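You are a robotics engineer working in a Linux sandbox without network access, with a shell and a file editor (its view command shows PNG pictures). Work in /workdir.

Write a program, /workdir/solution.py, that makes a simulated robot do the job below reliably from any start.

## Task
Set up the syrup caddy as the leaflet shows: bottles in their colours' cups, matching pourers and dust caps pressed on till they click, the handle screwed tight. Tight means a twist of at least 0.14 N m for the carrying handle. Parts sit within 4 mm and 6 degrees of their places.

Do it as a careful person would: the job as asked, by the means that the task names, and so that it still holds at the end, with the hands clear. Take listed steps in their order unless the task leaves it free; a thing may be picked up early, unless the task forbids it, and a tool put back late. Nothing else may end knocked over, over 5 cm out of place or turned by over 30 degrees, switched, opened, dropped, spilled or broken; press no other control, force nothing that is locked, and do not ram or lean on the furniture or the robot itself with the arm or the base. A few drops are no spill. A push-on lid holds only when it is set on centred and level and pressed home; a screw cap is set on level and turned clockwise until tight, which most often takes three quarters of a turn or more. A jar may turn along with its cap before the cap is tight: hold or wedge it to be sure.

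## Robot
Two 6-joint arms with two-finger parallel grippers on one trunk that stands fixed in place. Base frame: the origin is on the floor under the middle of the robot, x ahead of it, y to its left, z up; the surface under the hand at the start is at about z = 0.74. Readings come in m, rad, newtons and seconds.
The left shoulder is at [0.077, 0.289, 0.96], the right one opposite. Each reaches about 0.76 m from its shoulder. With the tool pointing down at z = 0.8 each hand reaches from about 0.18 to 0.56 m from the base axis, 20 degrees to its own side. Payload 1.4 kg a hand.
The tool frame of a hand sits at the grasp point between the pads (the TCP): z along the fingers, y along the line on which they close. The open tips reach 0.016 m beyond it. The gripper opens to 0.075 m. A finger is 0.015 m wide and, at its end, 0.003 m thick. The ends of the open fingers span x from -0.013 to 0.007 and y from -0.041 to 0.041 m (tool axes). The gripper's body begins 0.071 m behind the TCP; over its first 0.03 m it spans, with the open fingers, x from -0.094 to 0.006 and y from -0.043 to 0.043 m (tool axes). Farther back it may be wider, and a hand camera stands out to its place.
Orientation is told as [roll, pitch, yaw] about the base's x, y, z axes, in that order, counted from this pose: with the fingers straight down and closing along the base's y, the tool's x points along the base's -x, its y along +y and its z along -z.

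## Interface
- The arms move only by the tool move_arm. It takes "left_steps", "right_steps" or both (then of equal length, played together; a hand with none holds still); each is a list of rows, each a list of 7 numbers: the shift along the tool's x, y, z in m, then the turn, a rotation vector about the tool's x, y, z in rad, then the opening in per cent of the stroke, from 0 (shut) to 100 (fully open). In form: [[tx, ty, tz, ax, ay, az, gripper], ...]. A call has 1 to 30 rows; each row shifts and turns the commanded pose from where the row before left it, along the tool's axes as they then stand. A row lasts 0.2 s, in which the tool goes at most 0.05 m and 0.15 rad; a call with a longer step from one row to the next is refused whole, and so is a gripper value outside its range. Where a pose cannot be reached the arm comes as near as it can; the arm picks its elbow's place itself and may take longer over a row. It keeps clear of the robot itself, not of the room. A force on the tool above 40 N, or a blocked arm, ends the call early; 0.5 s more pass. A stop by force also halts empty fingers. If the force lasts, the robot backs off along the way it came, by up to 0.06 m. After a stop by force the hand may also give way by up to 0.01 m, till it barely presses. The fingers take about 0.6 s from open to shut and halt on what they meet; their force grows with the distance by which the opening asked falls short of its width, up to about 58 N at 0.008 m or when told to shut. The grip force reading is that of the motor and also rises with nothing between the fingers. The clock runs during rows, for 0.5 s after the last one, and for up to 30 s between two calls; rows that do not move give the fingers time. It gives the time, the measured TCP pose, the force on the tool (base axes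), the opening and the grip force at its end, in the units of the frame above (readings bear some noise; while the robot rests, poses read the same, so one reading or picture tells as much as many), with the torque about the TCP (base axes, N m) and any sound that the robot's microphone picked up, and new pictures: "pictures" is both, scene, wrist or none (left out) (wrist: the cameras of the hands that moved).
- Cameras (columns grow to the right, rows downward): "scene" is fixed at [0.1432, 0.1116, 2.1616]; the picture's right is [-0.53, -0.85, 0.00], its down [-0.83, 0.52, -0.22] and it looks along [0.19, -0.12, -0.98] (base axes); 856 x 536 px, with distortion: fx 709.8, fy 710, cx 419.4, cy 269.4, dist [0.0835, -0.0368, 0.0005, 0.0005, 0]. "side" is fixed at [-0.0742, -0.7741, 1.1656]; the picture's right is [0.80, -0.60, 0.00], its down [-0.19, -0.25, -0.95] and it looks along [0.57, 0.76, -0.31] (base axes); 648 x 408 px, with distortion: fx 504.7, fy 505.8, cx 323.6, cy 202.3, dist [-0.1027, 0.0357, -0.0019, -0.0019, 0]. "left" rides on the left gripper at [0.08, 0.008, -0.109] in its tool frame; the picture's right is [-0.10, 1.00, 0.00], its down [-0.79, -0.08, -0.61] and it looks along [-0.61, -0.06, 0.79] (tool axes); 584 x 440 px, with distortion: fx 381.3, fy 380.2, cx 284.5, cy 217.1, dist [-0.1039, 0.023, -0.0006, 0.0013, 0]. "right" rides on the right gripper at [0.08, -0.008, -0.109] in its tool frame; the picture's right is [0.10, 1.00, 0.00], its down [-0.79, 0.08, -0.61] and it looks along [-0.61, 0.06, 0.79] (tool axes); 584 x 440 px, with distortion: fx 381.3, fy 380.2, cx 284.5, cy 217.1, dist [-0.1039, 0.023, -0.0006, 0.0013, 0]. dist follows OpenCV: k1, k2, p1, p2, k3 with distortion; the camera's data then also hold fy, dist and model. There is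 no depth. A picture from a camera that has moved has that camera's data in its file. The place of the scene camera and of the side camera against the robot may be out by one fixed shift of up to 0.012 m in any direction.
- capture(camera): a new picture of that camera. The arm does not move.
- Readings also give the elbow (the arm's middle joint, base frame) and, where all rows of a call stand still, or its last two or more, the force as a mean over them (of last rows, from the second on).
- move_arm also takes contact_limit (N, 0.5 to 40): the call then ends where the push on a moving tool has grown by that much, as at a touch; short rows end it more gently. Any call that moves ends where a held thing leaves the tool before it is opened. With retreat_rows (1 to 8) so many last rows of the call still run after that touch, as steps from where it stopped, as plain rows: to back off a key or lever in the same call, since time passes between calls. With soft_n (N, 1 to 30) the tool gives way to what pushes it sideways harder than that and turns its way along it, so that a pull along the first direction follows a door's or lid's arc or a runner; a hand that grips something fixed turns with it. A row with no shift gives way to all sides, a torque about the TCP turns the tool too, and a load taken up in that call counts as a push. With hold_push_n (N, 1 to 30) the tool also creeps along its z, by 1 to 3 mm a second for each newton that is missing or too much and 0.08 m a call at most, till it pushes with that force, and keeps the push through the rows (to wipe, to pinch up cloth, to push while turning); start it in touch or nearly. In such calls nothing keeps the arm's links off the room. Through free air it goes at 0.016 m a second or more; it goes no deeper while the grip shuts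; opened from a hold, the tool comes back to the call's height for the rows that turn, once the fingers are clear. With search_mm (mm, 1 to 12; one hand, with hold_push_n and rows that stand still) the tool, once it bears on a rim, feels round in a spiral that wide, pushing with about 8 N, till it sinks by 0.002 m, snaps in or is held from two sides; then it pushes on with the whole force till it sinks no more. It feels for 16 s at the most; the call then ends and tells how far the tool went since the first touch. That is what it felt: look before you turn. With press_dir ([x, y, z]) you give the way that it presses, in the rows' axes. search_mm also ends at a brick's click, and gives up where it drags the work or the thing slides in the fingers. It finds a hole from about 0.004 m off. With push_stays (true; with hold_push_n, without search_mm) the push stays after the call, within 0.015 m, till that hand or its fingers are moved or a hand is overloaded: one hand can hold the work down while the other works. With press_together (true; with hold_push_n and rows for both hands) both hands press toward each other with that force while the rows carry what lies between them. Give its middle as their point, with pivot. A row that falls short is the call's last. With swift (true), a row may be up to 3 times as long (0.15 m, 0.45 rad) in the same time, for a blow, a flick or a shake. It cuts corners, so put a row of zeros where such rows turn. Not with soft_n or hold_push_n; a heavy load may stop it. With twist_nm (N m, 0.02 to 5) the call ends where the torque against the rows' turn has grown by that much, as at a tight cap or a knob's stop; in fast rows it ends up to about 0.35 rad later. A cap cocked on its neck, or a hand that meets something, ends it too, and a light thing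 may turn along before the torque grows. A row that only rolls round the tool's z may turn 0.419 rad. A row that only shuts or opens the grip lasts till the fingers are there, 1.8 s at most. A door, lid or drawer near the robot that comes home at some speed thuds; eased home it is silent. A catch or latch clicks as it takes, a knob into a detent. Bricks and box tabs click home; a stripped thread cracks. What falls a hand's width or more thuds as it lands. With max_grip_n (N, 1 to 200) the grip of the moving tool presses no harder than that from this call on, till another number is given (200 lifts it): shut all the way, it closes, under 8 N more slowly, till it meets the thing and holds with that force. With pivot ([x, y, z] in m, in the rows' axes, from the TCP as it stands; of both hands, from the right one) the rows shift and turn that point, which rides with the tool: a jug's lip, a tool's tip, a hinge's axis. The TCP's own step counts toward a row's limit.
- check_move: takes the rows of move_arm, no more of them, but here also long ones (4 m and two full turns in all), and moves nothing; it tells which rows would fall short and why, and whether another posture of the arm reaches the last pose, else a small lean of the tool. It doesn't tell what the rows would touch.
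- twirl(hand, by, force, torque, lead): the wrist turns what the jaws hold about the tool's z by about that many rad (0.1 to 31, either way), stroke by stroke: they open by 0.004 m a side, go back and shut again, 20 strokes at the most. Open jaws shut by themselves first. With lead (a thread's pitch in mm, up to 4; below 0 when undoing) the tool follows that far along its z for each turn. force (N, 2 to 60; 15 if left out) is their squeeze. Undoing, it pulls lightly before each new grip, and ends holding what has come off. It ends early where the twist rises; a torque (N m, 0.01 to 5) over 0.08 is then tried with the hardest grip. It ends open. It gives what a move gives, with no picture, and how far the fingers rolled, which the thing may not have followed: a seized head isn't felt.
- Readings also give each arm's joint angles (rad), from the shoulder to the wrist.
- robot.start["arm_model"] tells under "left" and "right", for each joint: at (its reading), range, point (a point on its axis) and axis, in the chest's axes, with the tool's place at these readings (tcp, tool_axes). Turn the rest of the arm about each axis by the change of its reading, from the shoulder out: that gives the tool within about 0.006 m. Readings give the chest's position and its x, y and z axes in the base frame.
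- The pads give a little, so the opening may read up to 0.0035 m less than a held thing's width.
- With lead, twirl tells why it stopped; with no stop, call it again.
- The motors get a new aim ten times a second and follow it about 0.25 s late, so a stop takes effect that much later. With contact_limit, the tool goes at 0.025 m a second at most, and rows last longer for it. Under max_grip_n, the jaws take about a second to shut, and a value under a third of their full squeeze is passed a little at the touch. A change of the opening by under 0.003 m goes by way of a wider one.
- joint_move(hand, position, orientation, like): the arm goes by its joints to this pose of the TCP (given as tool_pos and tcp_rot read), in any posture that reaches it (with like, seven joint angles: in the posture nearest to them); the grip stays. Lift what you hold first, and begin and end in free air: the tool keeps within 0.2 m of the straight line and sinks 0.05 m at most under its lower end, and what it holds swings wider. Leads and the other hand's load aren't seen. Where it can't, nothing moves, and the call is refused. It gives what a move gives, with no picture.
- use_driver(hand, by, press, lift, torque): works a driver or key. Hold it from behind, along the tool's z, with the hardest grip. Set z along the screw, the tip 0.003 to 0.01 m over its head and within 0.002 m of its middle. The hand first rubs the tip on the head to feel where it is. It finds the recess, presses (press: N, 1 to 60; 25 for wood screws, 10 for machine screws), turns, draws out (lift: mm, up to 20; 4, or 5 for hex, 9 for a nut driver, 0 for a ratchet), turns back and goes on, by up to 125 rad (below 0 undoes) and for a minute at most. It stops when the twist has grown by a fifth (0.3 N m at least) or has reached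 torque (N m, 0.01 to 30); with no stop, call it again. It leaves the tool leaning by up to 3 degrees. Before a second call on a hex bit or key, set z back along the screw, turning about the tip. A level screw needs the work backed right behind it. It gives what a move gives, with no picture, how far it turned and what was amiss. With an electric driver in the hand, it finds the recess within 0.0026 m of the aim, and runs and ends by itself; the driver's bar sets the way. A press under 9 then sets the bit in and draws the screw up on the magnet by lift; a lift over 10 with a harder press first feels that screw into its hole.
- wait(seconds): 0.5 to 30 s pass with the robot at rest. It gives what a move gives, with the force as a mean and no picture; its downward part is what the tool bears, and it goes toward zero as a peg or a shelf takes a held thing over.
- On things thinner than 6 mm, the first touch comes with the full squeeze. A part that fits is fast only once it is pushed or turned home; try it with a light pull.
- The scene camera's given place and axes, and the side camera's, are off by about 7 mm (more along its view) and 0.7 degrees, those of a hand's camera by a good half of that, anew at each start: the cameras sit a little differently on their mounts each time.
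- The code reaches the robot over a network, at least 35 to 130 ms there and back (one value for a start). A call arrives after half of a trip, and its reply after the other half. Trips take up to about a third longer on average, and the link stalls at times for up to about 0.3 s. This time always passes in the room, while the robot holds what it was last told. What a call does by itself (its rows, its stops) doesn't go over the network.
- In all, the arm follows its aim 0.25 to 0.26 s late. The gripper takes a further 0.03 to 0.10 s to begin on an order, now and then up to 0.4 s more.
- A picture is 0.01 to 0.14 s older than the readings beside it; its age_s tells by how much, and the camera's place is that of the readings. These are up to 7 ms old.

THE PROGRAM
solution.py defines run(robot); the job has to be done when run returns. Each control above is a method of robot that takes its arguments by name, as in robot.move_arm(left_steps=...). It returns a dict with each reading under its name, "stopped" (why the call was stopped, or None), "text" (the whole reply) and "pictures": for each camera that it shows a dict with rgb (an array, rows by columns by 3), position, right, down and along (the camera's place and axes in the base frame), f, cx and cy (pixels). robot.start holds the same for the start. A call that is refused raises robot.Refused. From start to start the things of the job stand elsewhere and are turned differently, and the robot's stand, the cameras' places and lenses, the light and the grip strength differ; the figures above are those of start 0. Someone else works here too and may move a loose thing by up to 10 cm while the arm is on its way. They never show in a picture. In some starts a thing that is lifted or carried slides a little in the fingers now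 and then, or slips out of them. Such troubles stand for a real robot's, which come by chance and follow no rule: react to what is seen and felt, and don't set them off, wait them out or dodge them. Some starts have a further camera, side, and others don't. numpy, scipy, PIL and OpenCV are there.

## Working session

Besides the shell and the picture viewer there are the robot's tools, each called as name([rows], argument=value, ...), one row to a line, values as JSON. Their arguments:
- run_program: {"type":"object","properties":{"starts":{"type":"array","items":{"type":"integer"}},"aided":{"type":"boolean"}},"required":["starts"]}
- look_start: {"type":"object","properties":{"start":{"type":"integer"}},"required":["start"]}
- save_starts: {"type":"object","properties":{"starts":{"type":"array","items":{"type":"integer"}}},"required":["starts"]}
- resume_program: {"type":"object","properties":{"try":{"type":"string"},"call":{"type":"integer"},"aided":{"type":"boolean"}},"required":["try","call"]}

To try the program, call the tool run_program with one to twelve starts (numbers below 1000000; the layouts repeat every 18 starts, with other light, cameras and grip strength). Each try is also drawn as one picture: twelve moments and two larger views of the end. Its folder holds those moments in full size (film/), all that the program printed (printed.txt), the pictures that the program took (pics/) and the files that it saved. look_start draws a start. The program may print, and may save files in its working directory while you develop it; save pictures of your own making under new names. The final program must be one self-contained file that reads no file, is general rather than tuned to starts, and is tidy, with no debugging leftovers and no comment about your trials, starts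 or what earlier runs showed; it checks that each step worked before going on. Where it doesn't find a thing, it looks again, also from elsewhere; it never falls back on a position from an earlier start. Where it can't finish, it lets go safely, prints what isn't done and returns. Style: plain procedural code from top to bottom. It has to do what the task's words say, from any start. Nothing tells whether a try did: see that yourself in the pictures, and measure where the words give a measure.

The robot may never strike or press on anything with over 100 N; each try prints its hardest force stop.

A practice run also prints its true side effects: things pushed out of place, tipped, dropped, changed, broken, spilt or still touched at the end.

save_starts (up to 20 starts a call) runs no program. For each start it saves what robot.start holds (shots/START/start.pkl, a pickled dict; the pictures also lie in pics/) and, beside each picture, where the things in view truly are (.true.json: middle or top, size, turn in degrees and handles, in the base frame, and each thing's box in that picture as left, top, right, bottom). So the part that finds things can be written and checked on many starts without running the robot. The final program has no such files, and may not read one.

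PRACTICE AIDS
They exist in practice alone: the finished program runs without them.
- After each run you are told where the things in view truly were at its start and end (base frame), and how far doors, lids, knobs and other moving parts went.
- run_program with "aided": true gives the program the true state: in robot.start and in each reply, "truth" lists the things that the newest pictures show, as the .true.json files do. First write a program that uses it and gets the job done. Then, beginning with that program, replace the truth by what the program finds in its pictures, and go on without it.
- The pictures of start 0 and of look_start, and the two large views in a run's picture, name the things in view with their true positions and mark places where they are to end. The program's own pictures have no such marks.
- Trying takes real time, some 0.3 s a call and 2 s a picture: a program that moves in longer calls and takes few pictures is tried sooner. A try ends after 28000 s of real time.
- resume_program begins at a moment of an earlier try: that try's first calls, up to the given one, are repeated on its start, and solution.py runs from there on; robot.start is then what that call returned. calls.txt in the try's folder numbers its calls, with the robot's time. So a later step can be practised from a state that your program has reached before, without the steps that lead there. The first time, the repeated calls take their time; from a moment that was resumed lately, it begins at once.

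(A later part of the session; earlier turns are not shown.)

run_program(starts=[69,70,71,72,73,74,75,76,77,78,79,80])

```text
start 69: the program ran to its end; ended at 1385 s after 1124 calls; force stops 0; side effects: none; picture: runs/033_start69/film.png
truly, at the start (base frame, m): syrup caddy base middle [0.537, 0.039, 0.762], turned -80.0 degrees; red syrup bottle middle [0.454, 0.331, 0.801], turned -98.0 degrees; green syrup bottle middle [0.625, 0.233, 0.801], turned -71.0 degrees; yellow syrup bottle middle [0.502, 0.479, 0.801], turned -60.0 degrees; blue syrup bottle middle [0.541, 0.207, 0.801], turned -109.0 degrees; purple syrup bottle middle [0.63, 0.403, 0.801], turned -77.0 degrees; red pourer middle [0.532, -0.253, 0.785], turned -91.0 degrees; red dust cap middle [0.48, -0.356, 0.782], turned -91.0 degrees; green pourer middle [0.53, -0.357, 0.785], turned -91.0 degrees; green dust cap middle [0.484, -0.2, 0.782], turned -91.0 degrees; yellow pourer middle [0.535, -0.149, 0.785], turned -91.0 degrees; yellow dust cap middle [0.481, -0.304, 0.782], turned -91.0 degrees; blue pourer middle [0.534, -0.201, 0.785], turned -91.0 degrees; blue dust cap middle [0.485, -0.148, 0.782], turned -91.0 degrees; purple pourer middle [0.531, -0.305, 0.785], turned -91.0 degrees; purple dust cap middle [0.482, -0.252, 0.782], turned -91.0 degrees
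truly, at the end (base frame, m): syrup caddy base middle [0.425, 0.008, 0.762], turned -80.0 degrees; red syrup bottle middle [0.358, -0.004, 0.823], turned -150.0 degrees; green syrup bottle middle [0.417, -0.059, 0.823], turned -79.0 degrees; yellow syrup bottle middle [0.487, -0.022, 0.823], turned -120.0 degrees; blue syrup bottle middle [0.474, 0.057, 0.823], turned -136.0 degrees; purple syrup bottle middle [0.394, 0.069, 0.823], turned -137.0 degrees; red pourer middle [0.358, -0.004, 0.899], turned -54.0 degrees; red dust cap middle [0.358, -0.004, 0.928], turned -32.0 degrees; green pourer middle [0.417, -0.059, 0.899], turned -48.0 degrees; green dust cap middle [0.417, -0.059, 0.928], turned -69.0 degrees; yellow pourer middle [0.487, -0.022, 0.899], turned -76.0 degrees; yellow dust cap middle [0.487, -0.022, 0.928], turned -57.0 degrees; blue pourer middle [0.474, 0.057, 0.899], turned -66.0 degrees; blue dust cap middle [0.474, 0.057, 0.928], turned -58.0 degrees; purple pourer middle [0.394, 0.069, 0.899], turned 6.0 degrees; purple dust cap middle [0.394, 0.069, 0.928], turned 11.0 degrees
The caddy is set up.

start 70: the program ran to its end; ended at 1430 s after 1141 calls; force stops 0; side effects: none; picture: runs/033_start70/film.png
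truly, at the start (base frame, m): syrup caddy base middle [0.532, -0.041, 0.762], turned -73.0 degrees; red syrup bottle middle [0.393, 0.152, 0.801], turned -103.0 degrees; green syrup bottle middle [0.601, 0.187, 0.801], turned -76.0 degrees; yellow syrup bottle middle [0.467, 0.353, 0.801], turned -68.0 degrees; blue syrup bottle middle [0.528, 0.136, 0.801], turned -71.0 degrees; purple syrup bottle middle [0.582, 0.302, 0.801], turned -53.0 degrees; red pourer middle [0.492, -0.34, 0.785], turned -84.0 degrees; red dust cap middle [0.453, -0.449, 0.782], turned -84.0 degrees; green pourer middle [0.503, -0.443, 0.785], turned -84.0 degrees; green dust cap middle [0.437, -0.293, 0.782], turned -84.0 degrees; yellow pourer middle [0.481, -0.236, 0.785], turned -84.0 degrees; yellow dust cap middle [0.447, -0.397, 0.782], turned -84.0 degrees; blue pourer middle [0.486, -0.288, 0.785], turned -84.0 degrees; blue dust cap middle [0.431, -0.242, 0.782], turned -84.0 degrees; purple pourer middle [0.497, -0.392, 0.785], turned -84.0 degrees; purple dust cap middle [0.442, -0.345, 0.782], turned -84.0 degrees
truly, at the end (base frame, m): syrup caddy base middle [0.427, -0.001, 0.762], turned -77.0 degrees; red syrup bottle middle [0.362, -0.017, 0.823], turned -126.0 degrees; green syrup bottle middle [0.422, -0.069, 0.823], turned -105.0 degrees; yellow syrup bottle middle [0.491, -0.028, 0.823], turned -114.0 degrees; blue syrup bottle middle [0.472, 0.048, 0.823], turned -95.0 degrees; purple syrup bottle middle [0.393, 0.058, 0.823], turned -95.0 degrees; red pourer middle [0.362, -0.017, 0.899], turned -35.0 degrees; red dust cap middle [0.362, -0.017, 0.928], turned -18.0 degrees; green pourer middle [0.422, -0.069, 0.899], turned 15.0 degrees; green dust cap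 middle [0.422, -0.069, 0.928], turned -51.0 degrees; yellow pourer middle [0.491, -0.028, 0.899], turned -60.0 degrees; yellow dust cap middle [0.491, -0.028, 0.928], turned -50.0 degrees; blue pourer middle [0.472, 0.048, 0.899], turned -44.0 degrees; blue dust cap middle [0.472, 0.048, 0.928], turned -51.0 degrees; purple pourer middle [0.393, 0.058, 0.899], turned 24.0 degrees; purple dust cap middle [0.393, 0.058, 0.928], turned 25.0 degrees
The caddy is set up.

start 71: the program ran to its end; ended at 1504 s after 1159 calls; force stops 0; side effects: none; picture: runs/033_start71/film.png
truly, at the start (base frame, m): syrup caddy base middle [0.535, -0.008, 0.762], turned -107.0 degrees; red syrup bottle middle [0.408, 0.283, 0.801], turned -76.0 degrees; green syrup bottle middle [0.677, 0.182, 0.801], turned -73.0 degrees; yellow syrup bottle middle [0.37, 0.374, 0.801], turned -122.0 degrees; blue syrup bottle middle [0.535, 0.212, 0.801], turned -126.0 degrees; purple syrup bottle middle [0.552, 0.31, 0.801], turned -113.0 degrees; red pourer middle [0.473, -0.298, 0.785], turned -66.0 degrees; red dust cap middle [0.469, -0.413, 0.782], turned -66.0 degrees; green pourer middle [0.514, -0.393, 0.785], turned -66.0 degrees; green dust cap middle [0.406, -0.27, 0.782], turned -66.0 degrees; yellow pourer middle [0.431, -0.203, 0.785], turned -66.0 degrees; yellow dust cap middle [0.448, -0.366, 0.782], turned -66.0 degrees; blue pourer middle [0.452, -0.25, 0.785], turned -66.0 degrees; blue dust cap middle [0.385, -0.223, 0.782], turned -66.0 degrees; purple pourer middle [0.494, -0.346, 0.785], turned -66.0 degrees; purple dust cap middle [0.427, -0.318, 0.782], turned -66.0 degrees
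truly, at the end (base frame, m): syrup caddy base middle [0.406, 0.002, 0.762], turned -109.0 degrees; red syrup bottle middle [0.343, 0.023, 0.823], turned -108.0 degrees; green syrup bottle middle [0.367, -0.053, 0.823], turned -113.0 degrees; yellow syrup bottle middle [0.446, -0.054, 0.823], turned -178.0 degrees; blue syrup bottle middle [0.471, 0.021, 0.823], turned 174.0 degrees; purple syrup bottle middle [0.407, 0.07, 0.823], turned -141.0 degrees; red pourer middle [0.343, 0.023, 0.899], turned -23.0 degrees; red dust cap middle [0.343, 0.023, 0.928], turned -2.0 degrees; green pourer middle [0.367, -0.053, 0.899], turned 35.0 degrees; green dust cap middle [0.367, -0.053, 0.928], turned -34.0 degrees; yellow pourer middle [0.446, -0.054, 0.899], turned -48.0 degrees; yellow dust cap middle [0.446, -0.054, 0.928], turned -25.0 degrees; blue pourer middle [0.471, 0.021, 0.899], turned -48.0 degrees; blue dust cap middle [0.471, 0.021, 0.928], turned -44.0 degrees; purple pourer middle [0.407, 0.07, 0.899], turned 14.0 degrees; purple dust cap middle [0.407, 0.07, 0.928], turned 6.0 degrees
The caddy is set up.

start 72: the program ran to its end; ended at 1480 s after 1157 calls; force stops 0; side effects: none; picture: runs/033_start72/film.png
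truly, at the start (base frame, m): syrup caddy base middle [0.588, 0.07, 0.762], turned -91.0 degrees; red syrup bottle middle [0.475, 0.231, 0.801], turned -84.0 degrees; green syrup bottle middle [0.622, 0.26, 0.801], turned -94.0 degrees; yellow syrup bottle middle [0.468, 0.339, 0.801], turned -102.0 degrees; blue syrup bottle middle [0.552, 0.223, 0.801], turned -91.0 degrees; purple syrup bottle middle [0.664, 0.351, 0.801], turned -118.0 degrees; red pourer middle [0.538, -0.252, 0.785], turned -78.0 degrees; red dust cap middle [0.511, -0.364, 0.782], turned -78.0 degrees; green pourer middle [0.56, -0.354, 0.785], turned -78.0 degrees; green dust cap middle [0.479, -0.211, 0.782], turned -78.0 degrees; yellow pourer middle [0.517, -0.15, 0.785], turned -78.0 degrees; yellow dust cap middle [0.5, -0.313, 0.782], turned -78.0 degrees; blue pourer middle [0.527, -0.201, 0.785], turned -78.0 degrees; blue dust cap middle [0.468, -0.16, 0.782], turned -78.0 degrees; purple pourer middle [0.549, -0.303, 0.785], turned -78.0 degrees; purple dust cap middle [0.489, -0.262, 0.782], turned -78.0 degrees
truly, at the end (base frame, m): syrup caddy base middle [0.405, 0.01, 0.762], turned -87.0 degrees; red syrup bottle middle [0.337, 0.007, 0.823], turned -120.0 degrees; green syrup bottle middle [0.388, -0.055, 0.823], turned -113.0 degrees; yellow syrup bottle middle [0.463, -0.028, 0.823], turned -146.0 degrees; blue syrup bottle middle [0.458, 0.052, 0.823], turned -120.0 degrees; purple syrup bottle middle [0.381, 0.075, 0.823], turned 178.0 degrees; red pourer middle [0.337, 0.007, 0.899], turned -34.0 degrees; red dust cap middle [0.337, 0.007, 0.928], turned -16.0 degrees; green pourer middle [0.388, -0.055, 0.899], turned -45.0 degrees; green dust cap middle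 [0.388, -0.055, 0.928], turned -53.0 degrees; yellow pourer middle [0.463, -0.028, 0.899], turned -64.0 degrees; yellow dust cap middle [0.463, -0.028, 0.928], turned -46.0 degrees; blue pourer middle [0.458, 0.052, 0.899], turned -49.0 degrees; blue dust cap middle [0.458, 0.052, 0.928], turned -56.0 degrees; purple pourer middle [0.381, 0.075, 0.899], turned 31.0 degrees; purple dust cap middle [0.381, 0.075, 0.928], turned 21.0 degrees
The caddy is set up.

start 73: the program ran to its end; ended at 1477 s after 1146 calls; force stops 0; side effects: none; picture: runs/033_start73/film.png
truly, at the start (base frame, m): syrup caddy base middle [0.595, 0.023, 0.762], turned -87.0 degrees; red syrup bottle middle [0.491, 0.352, 0.801], turned -67.0 degrees; green syrup bottle middle [0.633, 0.294, 0.801], turned -87.0 degrees; yellow syrup bottle middle [0.364, 0.298, 0.801], turned -105.0 degrees; blue syrup bottle middle [0.562, 0.254, 0.801], turned -120.0 degrees; purple syrup bottle middle [0.684, 0.4, 0.801], turned -58.0 degrees; red pourer middle [0.491, -0.253, 0.785], turned -97.0 degrees; red dust cap middle [0.428, -0.351, 0.782], turned -97.0 degrees; green pourer middle [0.478, -0.357, 0.785], turned -97.0 degrees; green dust cap middle [0.447, -0.196, 0.782], turned -97.0 degrees; yellow pourer middle [0.503, -0.15, 0.785], turned -97.0 degrees; yellow dust cap middle [0.435, -0.299, 0.782], turned -97.0 degrees; blue pourer middle [0.497, -0.202, 0.785], turned -97.0 degrees; blue dust cap middle [0.454, -0.144, 0.782], turned -97.0 degrees; purple pourer middle [0.484, -0.305, 0.785], turned -97.0 degrees; purple dust cap middle [0.441, -0.247, 0.782], turned -97.0 degrees
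truly, at the end (base frame, m): syrup caddy base middle [0.426, 0.012, 0.762], turned -87.0 degrees; red syrup bottle middle [0.36, 0.008, 0.823], turned -119.0 degrees; green syrup bottle middle [0.41, -0.053, 0.823], turned -133.0 degrees; yellow syrup bottle middle [0.485, -0.025, 0.823], turned -142.0 degrees; blue syrup bottle middle [0.479, 0.054, 0.823], turned -146.0 degrees; purple syrup bottle middle [0.402, 0.077, 0.823], turned -126.0 degrees; red pourer middle [0.36, 0.008, 0.899], turned -57.0 degrees; red dust cap middle [0.36, 0.008, 0.928], turned -79.0 degrees; green pourer middle [0.41, -0.053, 0.899], turned -53.0 degrees; green dust cap middle [0.41, -0.053, 0.928], turned -77.0 degrees; yellow pourer middle [0.485, -0.025, 0.899], turned -82.0 degrees; yellow dust cap middle [0.485, -0.025, 0.928], turned -64.0 degrees; blue pourer middle [0.479, 0.054, 0.899], turned -59.0 degrees; blue dust cap middle [0.479, 0.054, 0.928], turned -54.0 degrees; purple pourer middle [0.402, 0.077, 0.899], turned 5.0 degrees; purple dust cap middle [0.402, 0.077, 0.928], turned 10.0 degrees
Setback: the right arm stopped: out of reach
The caddy is set up.

start 74: the program ran to its end; ended at 1462 s after 1163 calls; force stops 0; side effects: none; picture: runs/033_start74/film.png
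truly, at the start (base frame, m): syrup caddy base middle [0.579, 0.066, 0.762], turned -79.0 degrees; red syrup bottle middle [0.481, 0.334, 0.801], turned -70.0 degrees; green syrup bottle middle [0.686, 0.261, 0.801], turned -112.0 degrees; yellow syrup bottle middle [0.407, 0.307, 0.801], turned -109.0 degrees; blue syrup bottle middle [0.595, 0.28, 0.801], turned -116.0 degrees; purple syrup bottle middle [0.649, 0.374, 0.801], turned -118.0 degrees; red pourer middle [0.506, -0.248, 0.785], turned -108.0 degrees; red dust cap middle [0.426, -0.331, 0.782], turned -108.0 degrees; green pourer middle [0.473, -0.347, 0.785], turned -108.0 degrees; green dust cap middle [0.474, -0.183, 0.782], turned -108.0 degrees; yellow pourer middle [0.538, -0.149, 0.785], turned -108.0 degrees; yellow dust cap middle [0.442, -0.282, 0.782], turned -108.0 degrees; blue pourer middle [0.522, -0.199, 0.785], turned -108.0 degrees; blue dust cap middle [0.491, -0.134, 0.782], turned -108.0 degrees; purple pourer middle [0.489, -0.297, 0.785], turned -108.0 degrees; purple dust cap middle [0.458, -0.232, 0.782], turned -108.0 degrees
truly, at the end (base frame, m): syrup caddy base middle [0.413, 0.033, 0.762], turned -84.0 degrees; red syrup bottle middle [0.347, 0.026, 0.823], turned -118.0 degrees; green syrup bottle middle [0.4, -0.034, 0.823], turned -152.0 degrees; yellow syrup bottle middle [0.473, -0.002, 0.823], turned -146.0 degrees; blue syrup bottle middle [0.464, 0.077, 0.823], turned -161.0 degrees; purple syrup bottle middle [0.386, 0.095, 0.823], turned -180.0 degrees; red pourer middle [0.347, 0.026, 0.899], turned -65.0 degrees; red dust cap middle [0.347, 0.026, 0.928], turned -81.0 degrees; green pourer middle [0.4, -0.034, 0.899], turned -60.0 degrees; green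 dust cap middle [0.4, -0.034, 0.928], turned -88.0 degrees; yellow pourer middle [0.473, -0.002, 0.899], turned -92.0 degrees; yellow dust cap middle [0.473, -0.002, 0.928], turned -63.0 degrees; blue pourer middle [0.464, 0.077, 0.899], turned -56.0 degrees; blue dust cap middle [0.464, 0.077, 0.928], turned -110.0 degrees; purple pourer middle [0.386, 0.095, 0.899], turned 8.0 degrees; purple dust cap middle [0.386, 0.095, 0.928], turned 10.0 degrees
Setback: the red cup is not where it was
The caddy is set up.

start 75: the program ran to its end; ended at 1482 s after 1144 calls; force stops 0; side effects: none; picture: runs/033_start75/film.png
truly, at the start (base frame, m): syrup caddy base middle [0.616, 0.039, 0.762], turned -93.0 degrees; red syrup bottle middle [0.42, 0.274, 0.801], turned -78.0 degrees; green syrup bottle middle [0.618, 0.258, 0.801], turned -109.0 degrees; yellow syrup bottle middle [0.483, 0.435, 0.801], turned -101.0 degrees; blue syrup bottle middle [0.549, 0.249, 0.801], turned -100.0 degrees; purple syrup bottle middle [0.545, 0.351, 0.801], turned -82.0 degrees; red pourer middle [0.508, -0.258, 0.785], turned -95.0 degrees; red dust cap middle [0.45, -0.358, 0.782], turned -95.0 degrees; green pourer middle [0.5, -0.362, 0.785], turned -95.0 degrees; green dust cap middle [0.463, -0.202, 0.782], turned -95.0 degrees; yellow pourer middle [0.517, -0.155, 0.785], turned -95.0 degrees; yellow dust cap middle [0.454, -0.306, 0.782], turned -95.0 degrees; blue pourer middle [0.513, -0.206, 0.785], turned -95.0 degrees; blue dust cap middle [0.468, -0.15, 0.782], turned -95.0 degrees; purple pourer middle [0.504, -0.31, 0.785], turned -95.0 degrees; purple dust cap middle [0.459, -0.254, 0.782], turned -95.0 degrees
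truly, at the end (base frame, m): syrup caddy base middle [0.422, 0.002, 0.762], turned -90.0 degrees; red syrup bottle middle [0.355, 0.003, 0.823], turned -122.0 degrees; green syrup bottle middle [0.402, -0.062, 0.823], turned -122.0 degrees; yellow syrup bottle middle [0.477, -0.036, 0.823], turned -156.0 degrees; blue syrup bottle middle [0.478, 0.042, 0.823], turned -174.0 degrees; purple syrup bottle middle [0.401, 0.069, 0.823], turned -74.0 degrees; red pourer middle [0.355, 0.003, 0.899], turned -55.0 degrees; red dust cap middle [0.355, 0.003, 0.928], turned -39.0 degrees; green pourer middle [0.402, -0.062, 0.899], turned -50.0 degrees; green dust cap middle [0.402, -0.062, 0.928], turned -73.0 degrees; yellow pourer middle [0.477, -0.036, 0.899], turned -78.0 degrees; yellow dust cap middle [0.477, -0.036, 0.928], turned -61.0 degrees; blue pourer middle [0.478, 0.042, 0.899], turned -57.0 degrees; blue dust cap middle [0.478, 0.042, 0.928], turned -57.0 degrees; purple pourer middle [0.401, 0.069, 0.899], turned 8.0 degrees; purple dust cap middle [0.401, 0.069, 0.928], turned 12.0 degrees
The caddy is set up.

start 76: the program ran to its end; ended at 1482 s after 1146 calls; force stops 0; side effects: none; picture: runs/033_start76/film.png
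truly, at the start (base frame, m): syrup caddy base middle [0.591, 0.008, 0.762], turned -87.0 degrees; red syrup bottle middle [0.359, 0.161, 0.801], turned -80.0 degrees; green syrup bottle middle [0.643, 0.27, 0.801], turned -73.0 degrees; yellow syrup bottle middle [0.419, 0.333, 0.801], turned -98.0 degrees; blue syrup bottle middle [0.518, 0.214, 0.801], turned -68.0 degrees; purple syrup bottle middle [0.513, 0.306, 0.801], turned -87.0 degrees; red pourer middle [0.479, -0.283, 0.785], turned -67.0 degrees; red dust cap middle [0.473, -0.398, 0.782], turned -67.0 degrees; green pourer middle [0.519, -0.379, 0.785], turned -67.0 degrees; green dust cap middle [0.413, -0.254, 0.782], turned -67.0 degrees; yellow pourer middle [0.439, -0.187, 0.785], turned -67.0 degrees; yellow dust cap middle [0.453, -0.35, 0.782], turned -67.0 degrees; blue pourer middle [0.459, -0.235, 0.785], turned -67.0 degrees; blue dust cap middle [0.393, -0.206, 0.782], turned -67.0 degrees; purple pourer middle [0.499, -0.331, 0.785], turned -67.0 degrees; purple dust cap middle [0.433, -0.302, 0.782], turned -67.0 degrees
truly, at the end (base frame, m): syrup caddy base middle [0.421, -0.004, 0.762], turned -87.0 degrees; red syrup bottle middle [0.354, -0.007, 0.823], turned -102.0 degrees; green syrup bottle middle [0.404, -0.069, 0.823], turned -72.0 degrees; yellow syrup bottle middle [0.478, -0.04, 0.823], turned -143.0 degrees; blue syrup bottle middle [0.475, 0.039, 0.823], turned -116.0 degrees; purple syrup bottle middle [0.397, 0.061, 0.823], turned -125.0 degrees; red pourer middle [0.354, -0.007, 0.899], turned -27.0 degrees; red dust cap middle [0.354, -0.007, 0.928], turned -8.0 degrees; green pourer middle [0.404, -0.069, 0.899], turned 27.0 degrees; green dust cap middle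 [0.404, -0.069, 0.928], turned -43.0 degrees; yellow pourer middle [0.478, -0.04, 0.899], turned -51.0 degrees; yellow dust cap middle [0.478, -0.04, 0.928], turned -28.0 degrees; blue pourer middle [0.475, 0.039, 0.899], turned -42.0 degrees; blue dust cap middle [0.475, 0.039, 0.928], turned -45.0 degrees; purple pourer middle [0.397, 0.061, 0.899], turned 30.0 degrees; purple dust cap middle [0.397, 0.061, 0.928], turned 27.0 degrees
The caddy is set up.

start 77: the program ran to its end; ended at 1418 s after 1143 calls; force stops 0; side effects: none; picture: runs/033_start77/film.png
truly, at the start (base frame, m): syrup caddy base middle [0.542, 0.047, 0.762], turned -96.0 degrees; red syrup bottle middle [0.393, 0.229, 0.801], turned -104.0 degrees; green syrup bottle middle [0.648, 0.262, 0.801], turned -74.0 degrees; yellow syrup bottle middle [0.498, 0.463, 0.801], turned -76.0 degrees; blue syrup bottle middle [0.566, 0.218, 0.801], turned -73.0 degrees; purple syrup bottle middle [0.561, 0.347, 0.801], turned -118.0 degrees; red pourer middle [0.521, -0.279, 0.785], turned -99.0 degrees; red dust cap middle [0.455, -0.373, 0.782], turned -99.0 degrees; green pourer middle [0.504, -0.381, 0.785], turned -99.0 degrees; green dust cap middle [0.48, -0.219, 0.782], turned -99.0 degrees; yellow pourer middle [0.538, -0.176, 0.785], turned -99.0 degrees; yellow dust cap middle [0.463, -0.322, 0.782], turned -99.0 degrees; blue pourer middle [0.529, -0.227, 0.785], turned -99.0 degrees; blue dust cap middle [0.488, -0.168, 0.782], turned -99.0 degrees; purple pourer middle [0.512, -0.33, 0.785], turned -99.0 degrees; purple dust cap middle [0.471, -0.27, 0.782], turned -99.0 degrees
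truly, at the end (base frame, m): syrup caddy base middle [0.41, -0.002, 0.762], turned -97.0 degrees; red syrup bottle middle [0.342, 0.006, 0.823], turned 173.0 degrees; green syrup bottle middle [0.382, -0.064, 0.823], turned -114.0 degrees; yellow syrup bottle middle [0.46, -0.049, 0.823], turned -137.0 degrees; blue syrup bottle middle [0.471, 0.03, 0.823], turned -116.0 degrees; purple syrup bottle middle [0.398, 0.064, 0.823], turned -159.0 degrees; red pourer middle [0.342, 0.006, 0.899], turned -57.0 degrees; red dust cap middle [0.342, 0.006, 0.928], turned -80.0 degrees; green pourer middle [0.382, -0.064, 0.899], turned -55.0 degrees; green dust cap middle [0.382, -0.064, 0.928], turned -75.0 degrees; yellow pourer middle [0.46, -0.049, 0.899], turned -83.0 degrees; yellow dust cap middle [0.46, -0.049, 0.928], turned -65.0 degrees; blue pourer middle [0.471, 0.03, 0.899], turned -60.0 degrees; blue dust cap middle [0.471, 0.03, 0.928], turned -60.0 degrees; purple pourer middle [0.398, 0.064, 0.899], turned 8.0 degrees; purple dust cap middle [0.398, 0.064, 0.928], turned 8.0 degrees
The caddy is set up.

start 78: the program ran to its end; ended at 1447 s after 1187 calls; force stops 0; side effects: none; picture: runs/033_start78/film.png
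truly, at the start (base frame, m): syrup caddy base middle [0.575, -0.001, 0.762], turned -78.0 degrees; red syrup bottle middle [0.428, 0.204, 0.801], turned -107.0 degrees; green syrup bottle middle [0.631, 0.203, 0.801], turned -75.0 degrees; yellow syrup bottle middle [0.537, 0.318, 0.801], turned -78.0 degrees; blue syrup bottle middle [0.531, 0.204, 0.801], turned -103.0 degrees; purple syrup bottle middle [0.696, 0.305, 0.801], turned -64.0 degrees; red pourer middle [0.498, -0.282, 0.785], turned -65.0 degrees; red dust cap middle [0.495, -0.398, 0.782], turned -65.0 degrees; green pourer middle [0.541, -0.377, 0.785], turned -65.0 degrees; green dust cap middle [0.43, -0.256, 0.782], turned -65.0 degrees; yellow pourer middle [0.454, -0.188, 0.785], turned -65.0 degrees; yellow dust cap middle [0.474, -0.35, 0.782], turned -65.0 degrees; blue pourer middle [0.476, -0.235, 0.785], turned -65.0 degrees; blue dust cap middle [0.409, -0.208, 0.782], turned -65.0 degrees; purple pourer middle [0.519, -0.33, 0.785], turned -65.0 degrees; purple dust cap middle [0.452, -0.303, 0.782], turned -65.0 degrees
truly, at the end (base frame, m): syrup caddy base middle [0.411, 0.001, 0.762], turned -78.0 degrees; red syrup bottle middle [0.346, -0.014, 0.823], turned -142.0 degrees; green syrup bottle middle [0.405, -0.067, 0.823], turned -64.0 degrees; yellow syrup bottle middle [0.474, -0.026, 0.823], turned -113.0 degrees; blue syrup bottle middle [0.456, 0.052, 0.823], turned -136.0 degrees; purple syrup bottle middle [0.377, 0.06, 0.823], turned -108.0 degrees; red pourer middle [0.346, -0.014, 0.899], turned -26.0 degrees; red dust cap middle [0.346, -0.014, 0.928], turned -6.0 degrees; green pourer middle [0.405, -0.067, 0.899], turned 18.0 degrees; green dust cap middle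 [0.405, -0.067, 0.928], turned -39.0 degrees; yellow pourer middle [0.474, -0.026, 0.899], turned -47.0 degrees; yellow dust cap middle [0.474, -0.026, 0.928], turned -13.0 degrees; blue pourer middle [0.456, 0.052, 0.899], turned -39.0 degrees; blue dust cap middle [0.456, 0.052, 0.928], turned -39.0 degrees; purple pourer middle [0.377, 0.06, 0.899], turned 28.0 degrees; purple dust cap middle [0.377, 0.06, 0.928], turned 25.0 degrees
Setback: the yellow bottle has shifted in the fingers
The caddy is set up.

start 79: the program ran to its end; ended at 1415 s after 1146 calls; force stops 0; side effects: none; picture: runs/033_start79/film.png
truly, at the start (base frame, m): syrup caddy base middle [0.535, 0.056, 0.762], turned -76.0 degrees; red syrup bottle middle [0.488, 0.299, 0.801], turned -95.0 degrees; green syrup bottle middle [0.643, 0.267, 0.801], turned -82.0 degrees; yellow syrup bottle middle [0.415, 0.434, 0.801], turned -60.0 degrees; blue syrup bottle middle [0.569, 0.296, 0.801], turned -119.0 degrees; purple syrup bottle middle [0.693, 0.372, 0.801], turned -76.0 degrees; red pourer middle [0.532, -0.255, 0.785], turned -85.0 degrees; red dust cap middle [0.492, -0.363, 0.782], turned -85.0 degrees; green pourer middle [0.542, -0.358, 0.785], turned -85.0 degrees; green dust cap middle [0.477, -0.208, 0.782], turned -85.0 degrees; yellow pourer middle [0.522, -0.151, 0.785], turned -85.0 degrees; yellow dust cap middle [0.487, -0.311, 0.782], turned -85.0 degrees; blue pourer middle [0.527, -0.203, 0.785], turned -85.0 degrees; blue dust cap middle [0.473, -0.156, 0.782], turned -85.0 degrees; purple pourer middle [0.537, -0.307, 0.785], turned -85.0 degrees; purple dust cap middle [0.482, -0.259, 0.782], turned -85.0 degrees
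truly, at the end (base frame, m): syrup caddy base middle [0.419, 0.006, 0.762], turned -74.0 degrees; red syrup bottle middle [0.354, -0.012, 0.823], turned -143.0 degrees; green syrup bottle middle [0.417, -0.061, 0.823], turned -101.0 degrees; yellow syrup bottle middle [0.483, -0.016, 0.823], turned -119.0 degrees; blue syrup bottle middle [0.461, 0.061, 0.823], turned -144.0 degrees; purple syrup bottle middle [0.381, 0.063, 0.823], turned -120.0 degrees; red pourer middle [0.354, -0.012, 0.899], turned -46.0 degrees; red dust cap middle [0.354, -0.012, 0.928], turned -31.0 degrees; green pourer middle [0.417, -0.061, 0.899], turned -48.0 degrees; green dust cap middle [0.417, -0.061, 0.928], turned -64.0 degrees; yellow pourer middle [0.483, -0.016, 0.899], turned -69.0 degrees; yellow dust cap middle [0.483, -0.016, 0.928], turned -49.0 degrees; blue pourer middle [0.461, 0.061, 0.899], turned -56.0 degrees; blue dust cap middle [0.461, 0.061, 0.928], turned -56.0 degrees; purple pourer middle [0.381, 0.063, 0.899], turned 28.0 degrees; purple dust cap middle [0.381, 0.063, 0.928], turned 19.0 degrees
The caddy is set up.

start 80: the program ran to its end; ended at 1571 s after 1232 calls; force stops 0; side effects: none; picture: runs/033_start80/film.png
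truly, at the start (base frame, m): syrup caddy base middle [0.59, 0.055, 0.762], turned -105.0 degrees; red syrup bottle middle [0.408, 0.333, 0.801], turned -97.0 degrees; green syrup bottle middle [0.682, 0.254, 0.801], turned -79.0 degrees; yellow syrup bottle middle [0.484, 0.374, 0.801], turned -55.0 degrees; blue syrup bottle middle [0.377, 0.191, 0.801], turned -95.0 degrees; purple syrup bottle middle [0.578, 0.281, 0.801], turned -52.0 degrees; red pourer middle [0.558, -0.249, 0.785], turned -87.0 degrees; red dust cap middle [0.513, -0.356, 0.782], turned -87.0 degrees; green pourer middle [0.563, -0.353, 0.785], turned -87.0 degrees; green dust cap middle [0.505, -0.2, 0.782], turned -87.0 degrees; yellow pourer middle [0.552, -0.145, 0.785], turned -87.0 degrees; yellow dust cap middle [0.51, -0.304, 0.782], turned -87.0 degrees; blue pourer middle [0.555, -0.197, 0.785], turned -87.0 degrees; blue dust cap middle [0.503, -0.148, 0.782], turned -87.0 degrees; purple pourer middle [0.56, -0.301, 0.785], turned -87.0 degrees; purple dust cap middle [0.508, -0.252, 0.782], turned -87.0 degrees
truly, at the end (base frame, m): syrup caddy base middle [0.405, -0.006, 0.762], turned -105.0 degrees; red syrup bottle middle [0.34, 0.011, 0.823], turned -149.0 degrees; green syrup bottle middle [0.369, -0.063, 0.823], turned -149.0 degrees; yellow syrup bottle middle [0.449, -0.059, 0.823], turned -108.0 degrees; blue syrup bottle middle [0.468, 0.017, 0.823], turned -118.0 degrees; purple syrup bottle middle [0.402, 0.062, 0.823], turned -84.0 degrees; red pourer middle [0.34, 0.011, 0.899], turned -41.0 degrees; red dust cap middle [0.34, 0.011, 0.928], turned -34.0 degrees; green pourer middle [0.369, -0.063, 0.899], turned 85.0 degrees; green dust cap middle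 [0.369, -0.063, 0.928], turned -62.0 degrees; yellow pourer middle [0.449, -0.059, 0.899], turned -73.0 degrees; yellow dust cap middle [0.449, -0.059, 0.928], turned -55.0 degrees; blue pourer middle [0.468, 0.017, 0.899], turned -63.0 degrees; blue dust cap middle [0.468, 0.017, 0.928], turned -62.0 degrees; purple pourer middle [0.402, 0.062, 0.899], turned -28.0 degrees; purple dust cap middle [0.402, 0.062, 0.928], turned -36.0 degrees
Setback: the right arm stopped: stopped in row 23 (right hand): the held thing left the tool; the commanded pose is now the measured one
Setback: the right arm stopped: stopped in row 1 (right hand): the held thing left the tool; the commanded pose is now the measured one
The caddy is set up.
```

```bash
cd /workdir && md5sum solution.py final_v2.py && ls runs | tail -14 && for d in runs/033_start80 runs/033_start73 runs/033_start74 runs/033_start78; do echo == $d; cat $d/printed.txt | tail -30; done
```

```text
f1d760a74a49ff9f00057568b845637f  solution.py
f1d760a74a49ff9f00057568b845637f  final_v2.py
031_start9
032_start16
033_start69
033_start70
033_start71
033_start72
033_start73
033_start74
033_start75
033_start76
033_start77
033_start78
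033_start79
033_start80
== runs/033_start80
Setback: the right arm stopped: stopped in row 23 (right hand): the held thing left the tool; the commanded pose is now the measured one
Setback: the right arm stopped: stopped in row 1 (right hand): the held thing left the tool; the commanded pose is now the measured one
The caddy is set up.
== runs/033_start73
Setback: the right arm stopped: out of reach
The caddy is set up.
== runs/033_start74
Setback: the red cup is not where it was
The caddy is set up.
== runs/033_start78
Setback: the yellow bottle has shifted in the fingers
The caddy is set up.
```

View /workdir/runs/033_start80/film.png

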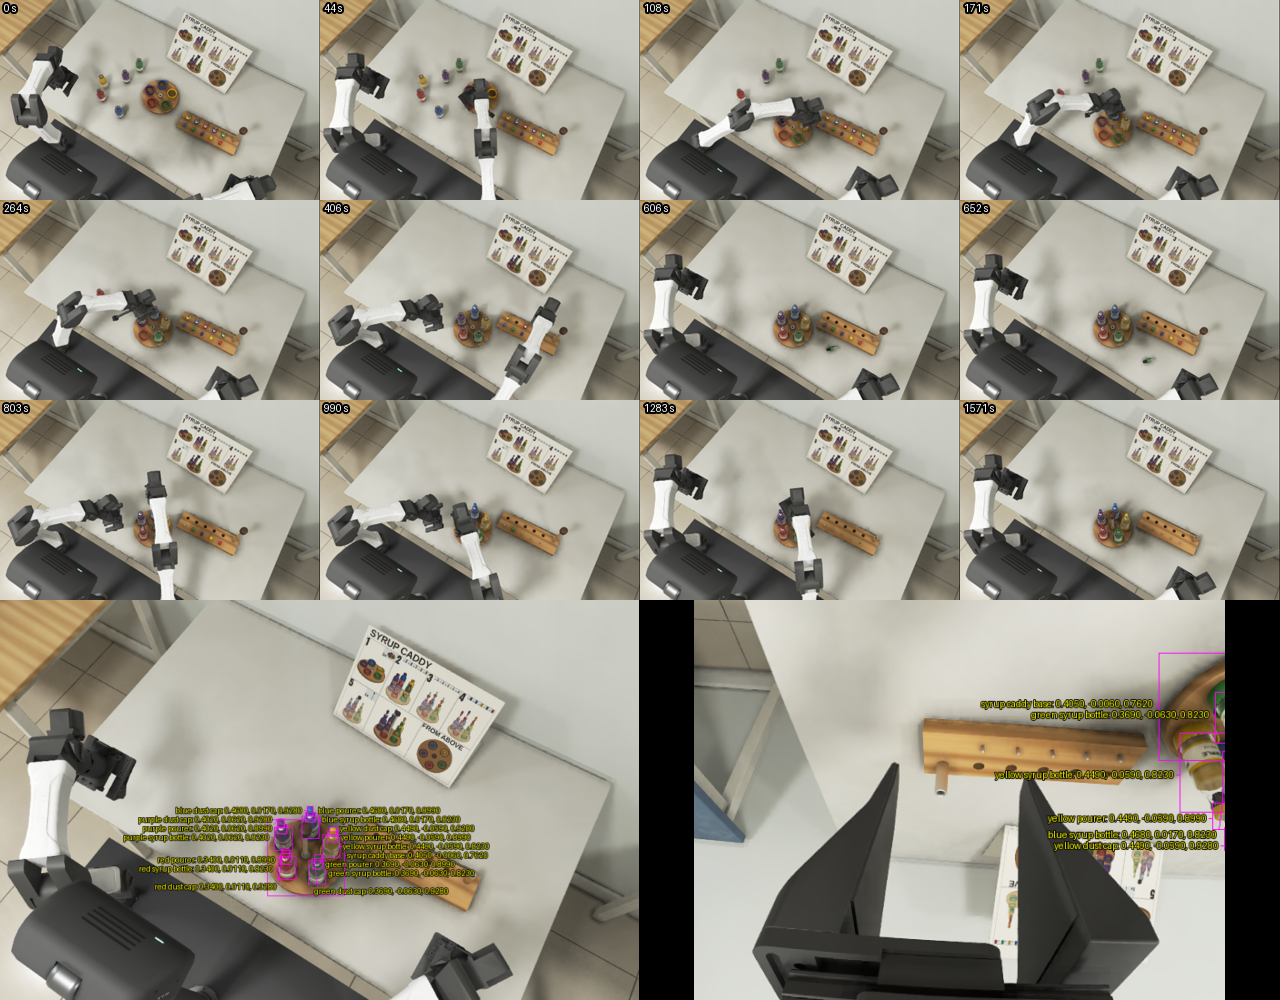

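```bash
cd /workdir && ls runs/033_start80 runs/033_start80/film && ls runs/033_start80/pics | tail -6 && tail -25 runs/033_start80/calls.txt | cut -c1-260
```

```text
runs/033_start80:
calls.txt
film
film.png
pics
printed.txt
solution.py

runs/033_start80/film:
00_0s.png
01_44s.png
02_108s.png
03_171s.png
04_264s.png
05_406s.png
06_606s.png
07_652s.png
08_803s.png
09_990s.png
10_1283s.png
11_1571s.png
944_right.json
944_right.png
946_left.json
946_left.png
987_right.json
987_right.png
1208 1533.9 s move_arm
1209 1537.9 s move_arm
1210 1539.0 s wait
1211 1539.1 s capture
1212 1540.5 s move_arm
1213 1541.5 s move_arm
1214 1542.7 s move_arm
1215 1543.9 s move_arm
1216 1545.3 s move_arm
1217 1546.3 s move_arm
1218 1547.5 s move_arm
1219 1552.8 s move_arm
1220 1553.9 s wait
1221 1554.0 s capture
1222 1555.5 s move_arm
1223 1556.5 s move_arm
1224 1557.5 s move_arm
1225 1558.9 s move_arm
1226 1560.1 s move_arm
1227 1561.5 s move_arm
1228 1562.5 s move_arm
1229 1563.8 s move_arm
1230 1566.2 s move_arm
1231 1567.8 s wait
1232 1570.8 s move_arm
```

```bash
cd /workdir && cat > /tmp/endsheet.py <<'E'
import glob,cv2,numpy as np
t=[]
for s in range(69,81):
    f=sorted(glob.glob(f'runs/033_start{s}/film/11_*s.png'))[-1]
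    im=cv2.imread(f); h,w=im.shape[:2]
    c=im[int(h*.42):int(h*.86), int(w*.33):int(w*.67)]
    c=cv2.resize(c,(480,390),interpolation=cv2.INTER_CUBIC)
    cv2.putText(c,str(s),(5,25),0,.8,(0,0,255),2); t.append(c)
cv2.imwrite('/tmp/ends.png',np.vstack([np.hstack(t[i:i+4]) for i in (0,4,8)]))
E
python3 /tmp/endsheet.py; for s in $(seq 69 80); do md5sum runs/033_start$s/solution.py | cut -c1-8; done | sort | uniq -c; grep -n -i "TIGHT" solution.py | head -30
```

```text
     12 f1d760a7
1779:    """Turns the held handle clockwise for one stroke, upright and pushed down lightly. Tells whether it is tight.
1781:    Tight is a torque well above those read so far, which are kept in a list.
1813:    """Sets the handle in and turns it, stroke by stroke, till two strokes in a row find it tight."""
1814:    name, hand, torques, tight = "handle", "right", NODE["handle"].setdefault("torques", []), 0
1839:            tight = tight + 1 if twist(robot, torques) else 0
1842:        if tight == 2:
1845:    raise Trouble("the handle won't get tight")
```

View /tmp/ends.png

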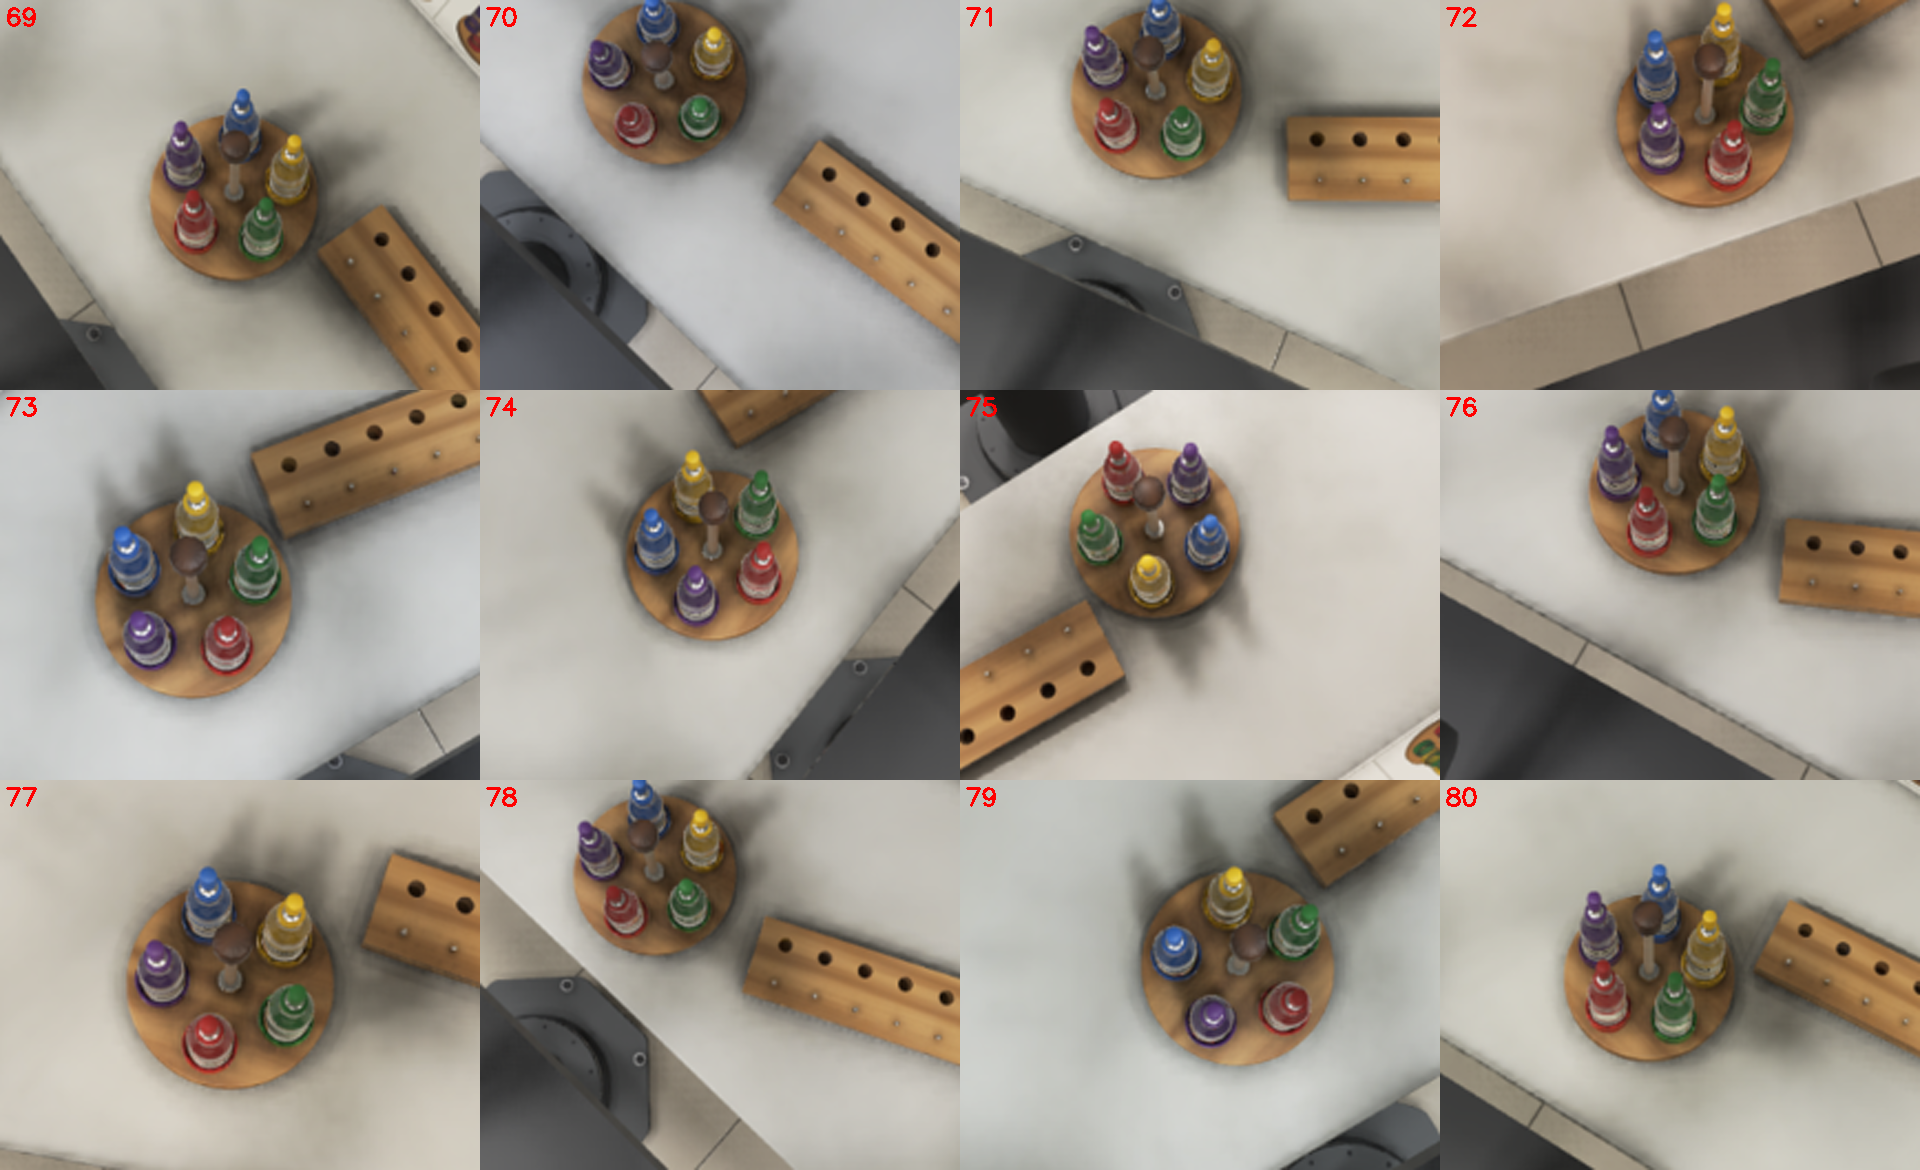

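```bash
cd /workdir && sed -n 1776,1846p solution.py; grep -n "^def " solution.py | grep -i -E "caddy|slide|draw|pull|near"; sed -n 1885,1937p solution.py
```

```text
def twist(robot, torques):
    """Turns the held handle clockwise for one stroke, upright and pushed down lightly. Tells whether it is tight.

    Tight is a torque well above those read so far, which are kept in a list.
    """
    name, hand, arm = "handle", "right", ARM["right"]
    yaw = np.arctan2(-pose_of(hand)[0, 1], pose_of(hand)[1, 1])
    upright = raised(seat_of(name), off_seat(name)[2, 3])
    goals = [holding_pose(hand, name, raised(upright, -PITCH * angle / (2 * np.pi)), yaw - angle)
             for angle in np.arange(0, yaw - bearing_of(hand, place_of(name)) + SWING + 4 * DEG, 8 * DEG)]
    bias = gap(aim_for(hand, goals[0]), arm["aim"])
    for goal in goals[1:]:
        if not reachable(hand, raised(goal, 5 * MM)):
            break
        bias += give(hand, carry(goal, PAD), (arm["force"] - 2.5 * UP) * [0.15, 0.15, 0.3])
        command(robot, hand, [nudged(aim_for(hand, goal), bias)], 30 * MM)
        torques.append(arm["torque"][2])
        if torques[-1] > np.median(torques + [0]) + 0.35:
            unwind = 0.8 * gap(arm["aim"], arm["read"])[5]
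            shift(robot, hand, np.r_[0, 0, 0, unwind * UP], place_of(name))
            return True
    return False


def holds_a_pull(robot, hand, name):
    """Whether the held part resists a light pull rather than coming up with the hand."""
    start = place_of(hand)[2]
    for _ in range(40):
        shift(robot, hand, give(hand, place_of(name), 1.5 * UP))
        if ARM[hand]["force"][2] < -8 or place_of(hand)[2] - start > 10 * MM:
            break
    return ARM[hand]["force"][2] < -8


def screw_handle(robot):
    """Sets the handle in and turns it, stroke by stroke, till two strokes in a row find it tight."""
    name, hand, torques, tight = "handle", "right", NODE["handle"].setdefault("torques", []), 0
    if NODE[name]["parent"] != "caddy":
        insert_handle(robot)
        park(robot, "left")
        try:
            twist(robot, torques)
        finally:
            if not holds_a_pull(robot, hand, name):
                raise Trouble("the handle's thread has not caught")
            let_go(robot, hand, name, "caddy")
    for _ in range(30):
        add_node(name, "caddy", frame((SEATS[name][1] + 3) * MM * UP), spread_of(0.1, 2.5, 0.5))
        bearing = bearing_of(hand, place_of("caddy"))
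        for lean in np.arange(30, 46, 5) * DEG:
            if reachable(hand, raised(grip_pose(name, pose_of(name), bearing + SWING, lean), 30 * MM)):
                break
        poses = [grip_pose(name, pose_of(name), bearing + swing, lean) for swing in np.linspace(-SWING / 2, SWING, 4)]
        if np.linalg.norm(place_of(hand) - poses[0][:3, 3]) > 25 * MM:
            travel(robot, hand, raised(poses[0] @ frame(-50 * MM * UP), 10 * MM))
        move(robot, hand, poses, 35 * MM)
        loosen("caddy", spread_of(1.5, 0, 0, 1.5))
        look(robot, hand, "caddy")
        close_on(robot, hand, name, bearing + SWING, lean)
        attach(name, hand)
        try:
            tight = tight + 1 if twist(robot, torques) else 0
        finally:
            let_go(robot, hand, name, "caddy")
        if tight == 2:
            finish(name)
            return back_off(robot, hand)
    raise Trouble("the handle won't get tight")

260:def weigh_in(information, pull, done):
617:def find_slide(view, name):
736:def find_caddy(view):
841:def patches(view, name, near):
891:def find_resting(view, name, near):
983:def drawn_in(hand, pose, most=0.25):
1009:def is_near(pose, other, leeway):
1404:def sight_over_caddy(robot, hand, name, cameras, empty=None):
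1691:def free_place(name, spot, near):
1703:def bring_caddy(robot):
1802:def holds_a_pull(robot, hand, name):
1900:def set_up_caddy(robot):
            find_fallen(robot, name)


def persist(robot, step, *details):
    """Does a step, and where it goes wrong tries it again."""
    for attempt in range(7):
        try:
            if attempt:
                recover(robot)
            return step(robot, *details)
        except (Trouble, robot.Refused) as trouble:
            print("Setback:", trouble)
    raise Trouble("too many setbacks")


def set_up_caddy(robot):
    persist(robot, survey)
    for hand in HANDS:
        persist(robot, calibrate, hand)
    persist(robot, survey)
    persist(robot, bring_caddy)
    while not all(is_done(colour + " bottle") for colour in COLOURS):
        persist(robot, fit_next_bottle)
    shoulder = ARM["right"]["points"][0]
    farthest_first = sorted(COLOURS, key=lambda colour: -np.linalg.norm(place_of(colour + " cup") - shoulder))
    for kind in ("pourer", "cap"):
        for colour in farthest_first:
            persist(robot, fit, f"{colour} {kind}")
    persist(robot, screw_handle)


def clear_away(robot):
    """Puts back what the hands still hold, and draws them clear."""
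    free_hands(robot)
    for hand in HANDS:
        for name in riders(hand):
            put_down(robot, hand, name, *NODE[name]["home"])
        park(robot, hand)


def run(robot):
    begin(robot.start)
    try:
        set_up_caddy(robot)
    except Trouble as trouble:
        print("Giving up:", trouble)
    try:
        persist(robot, clear_away)
    except Trouble:
        print("The hands are not drawn clear.")
    parts = [f"{colour} {kind}" for kind in ("bottle", "pourer", "cap") for colour in COLOURS] + ["handle"]
    undone = [name for name in parts if not is_done(name)]
    print("Not fitted: " + ", ".join(undone) if undone else "The caddy is set up.")
```

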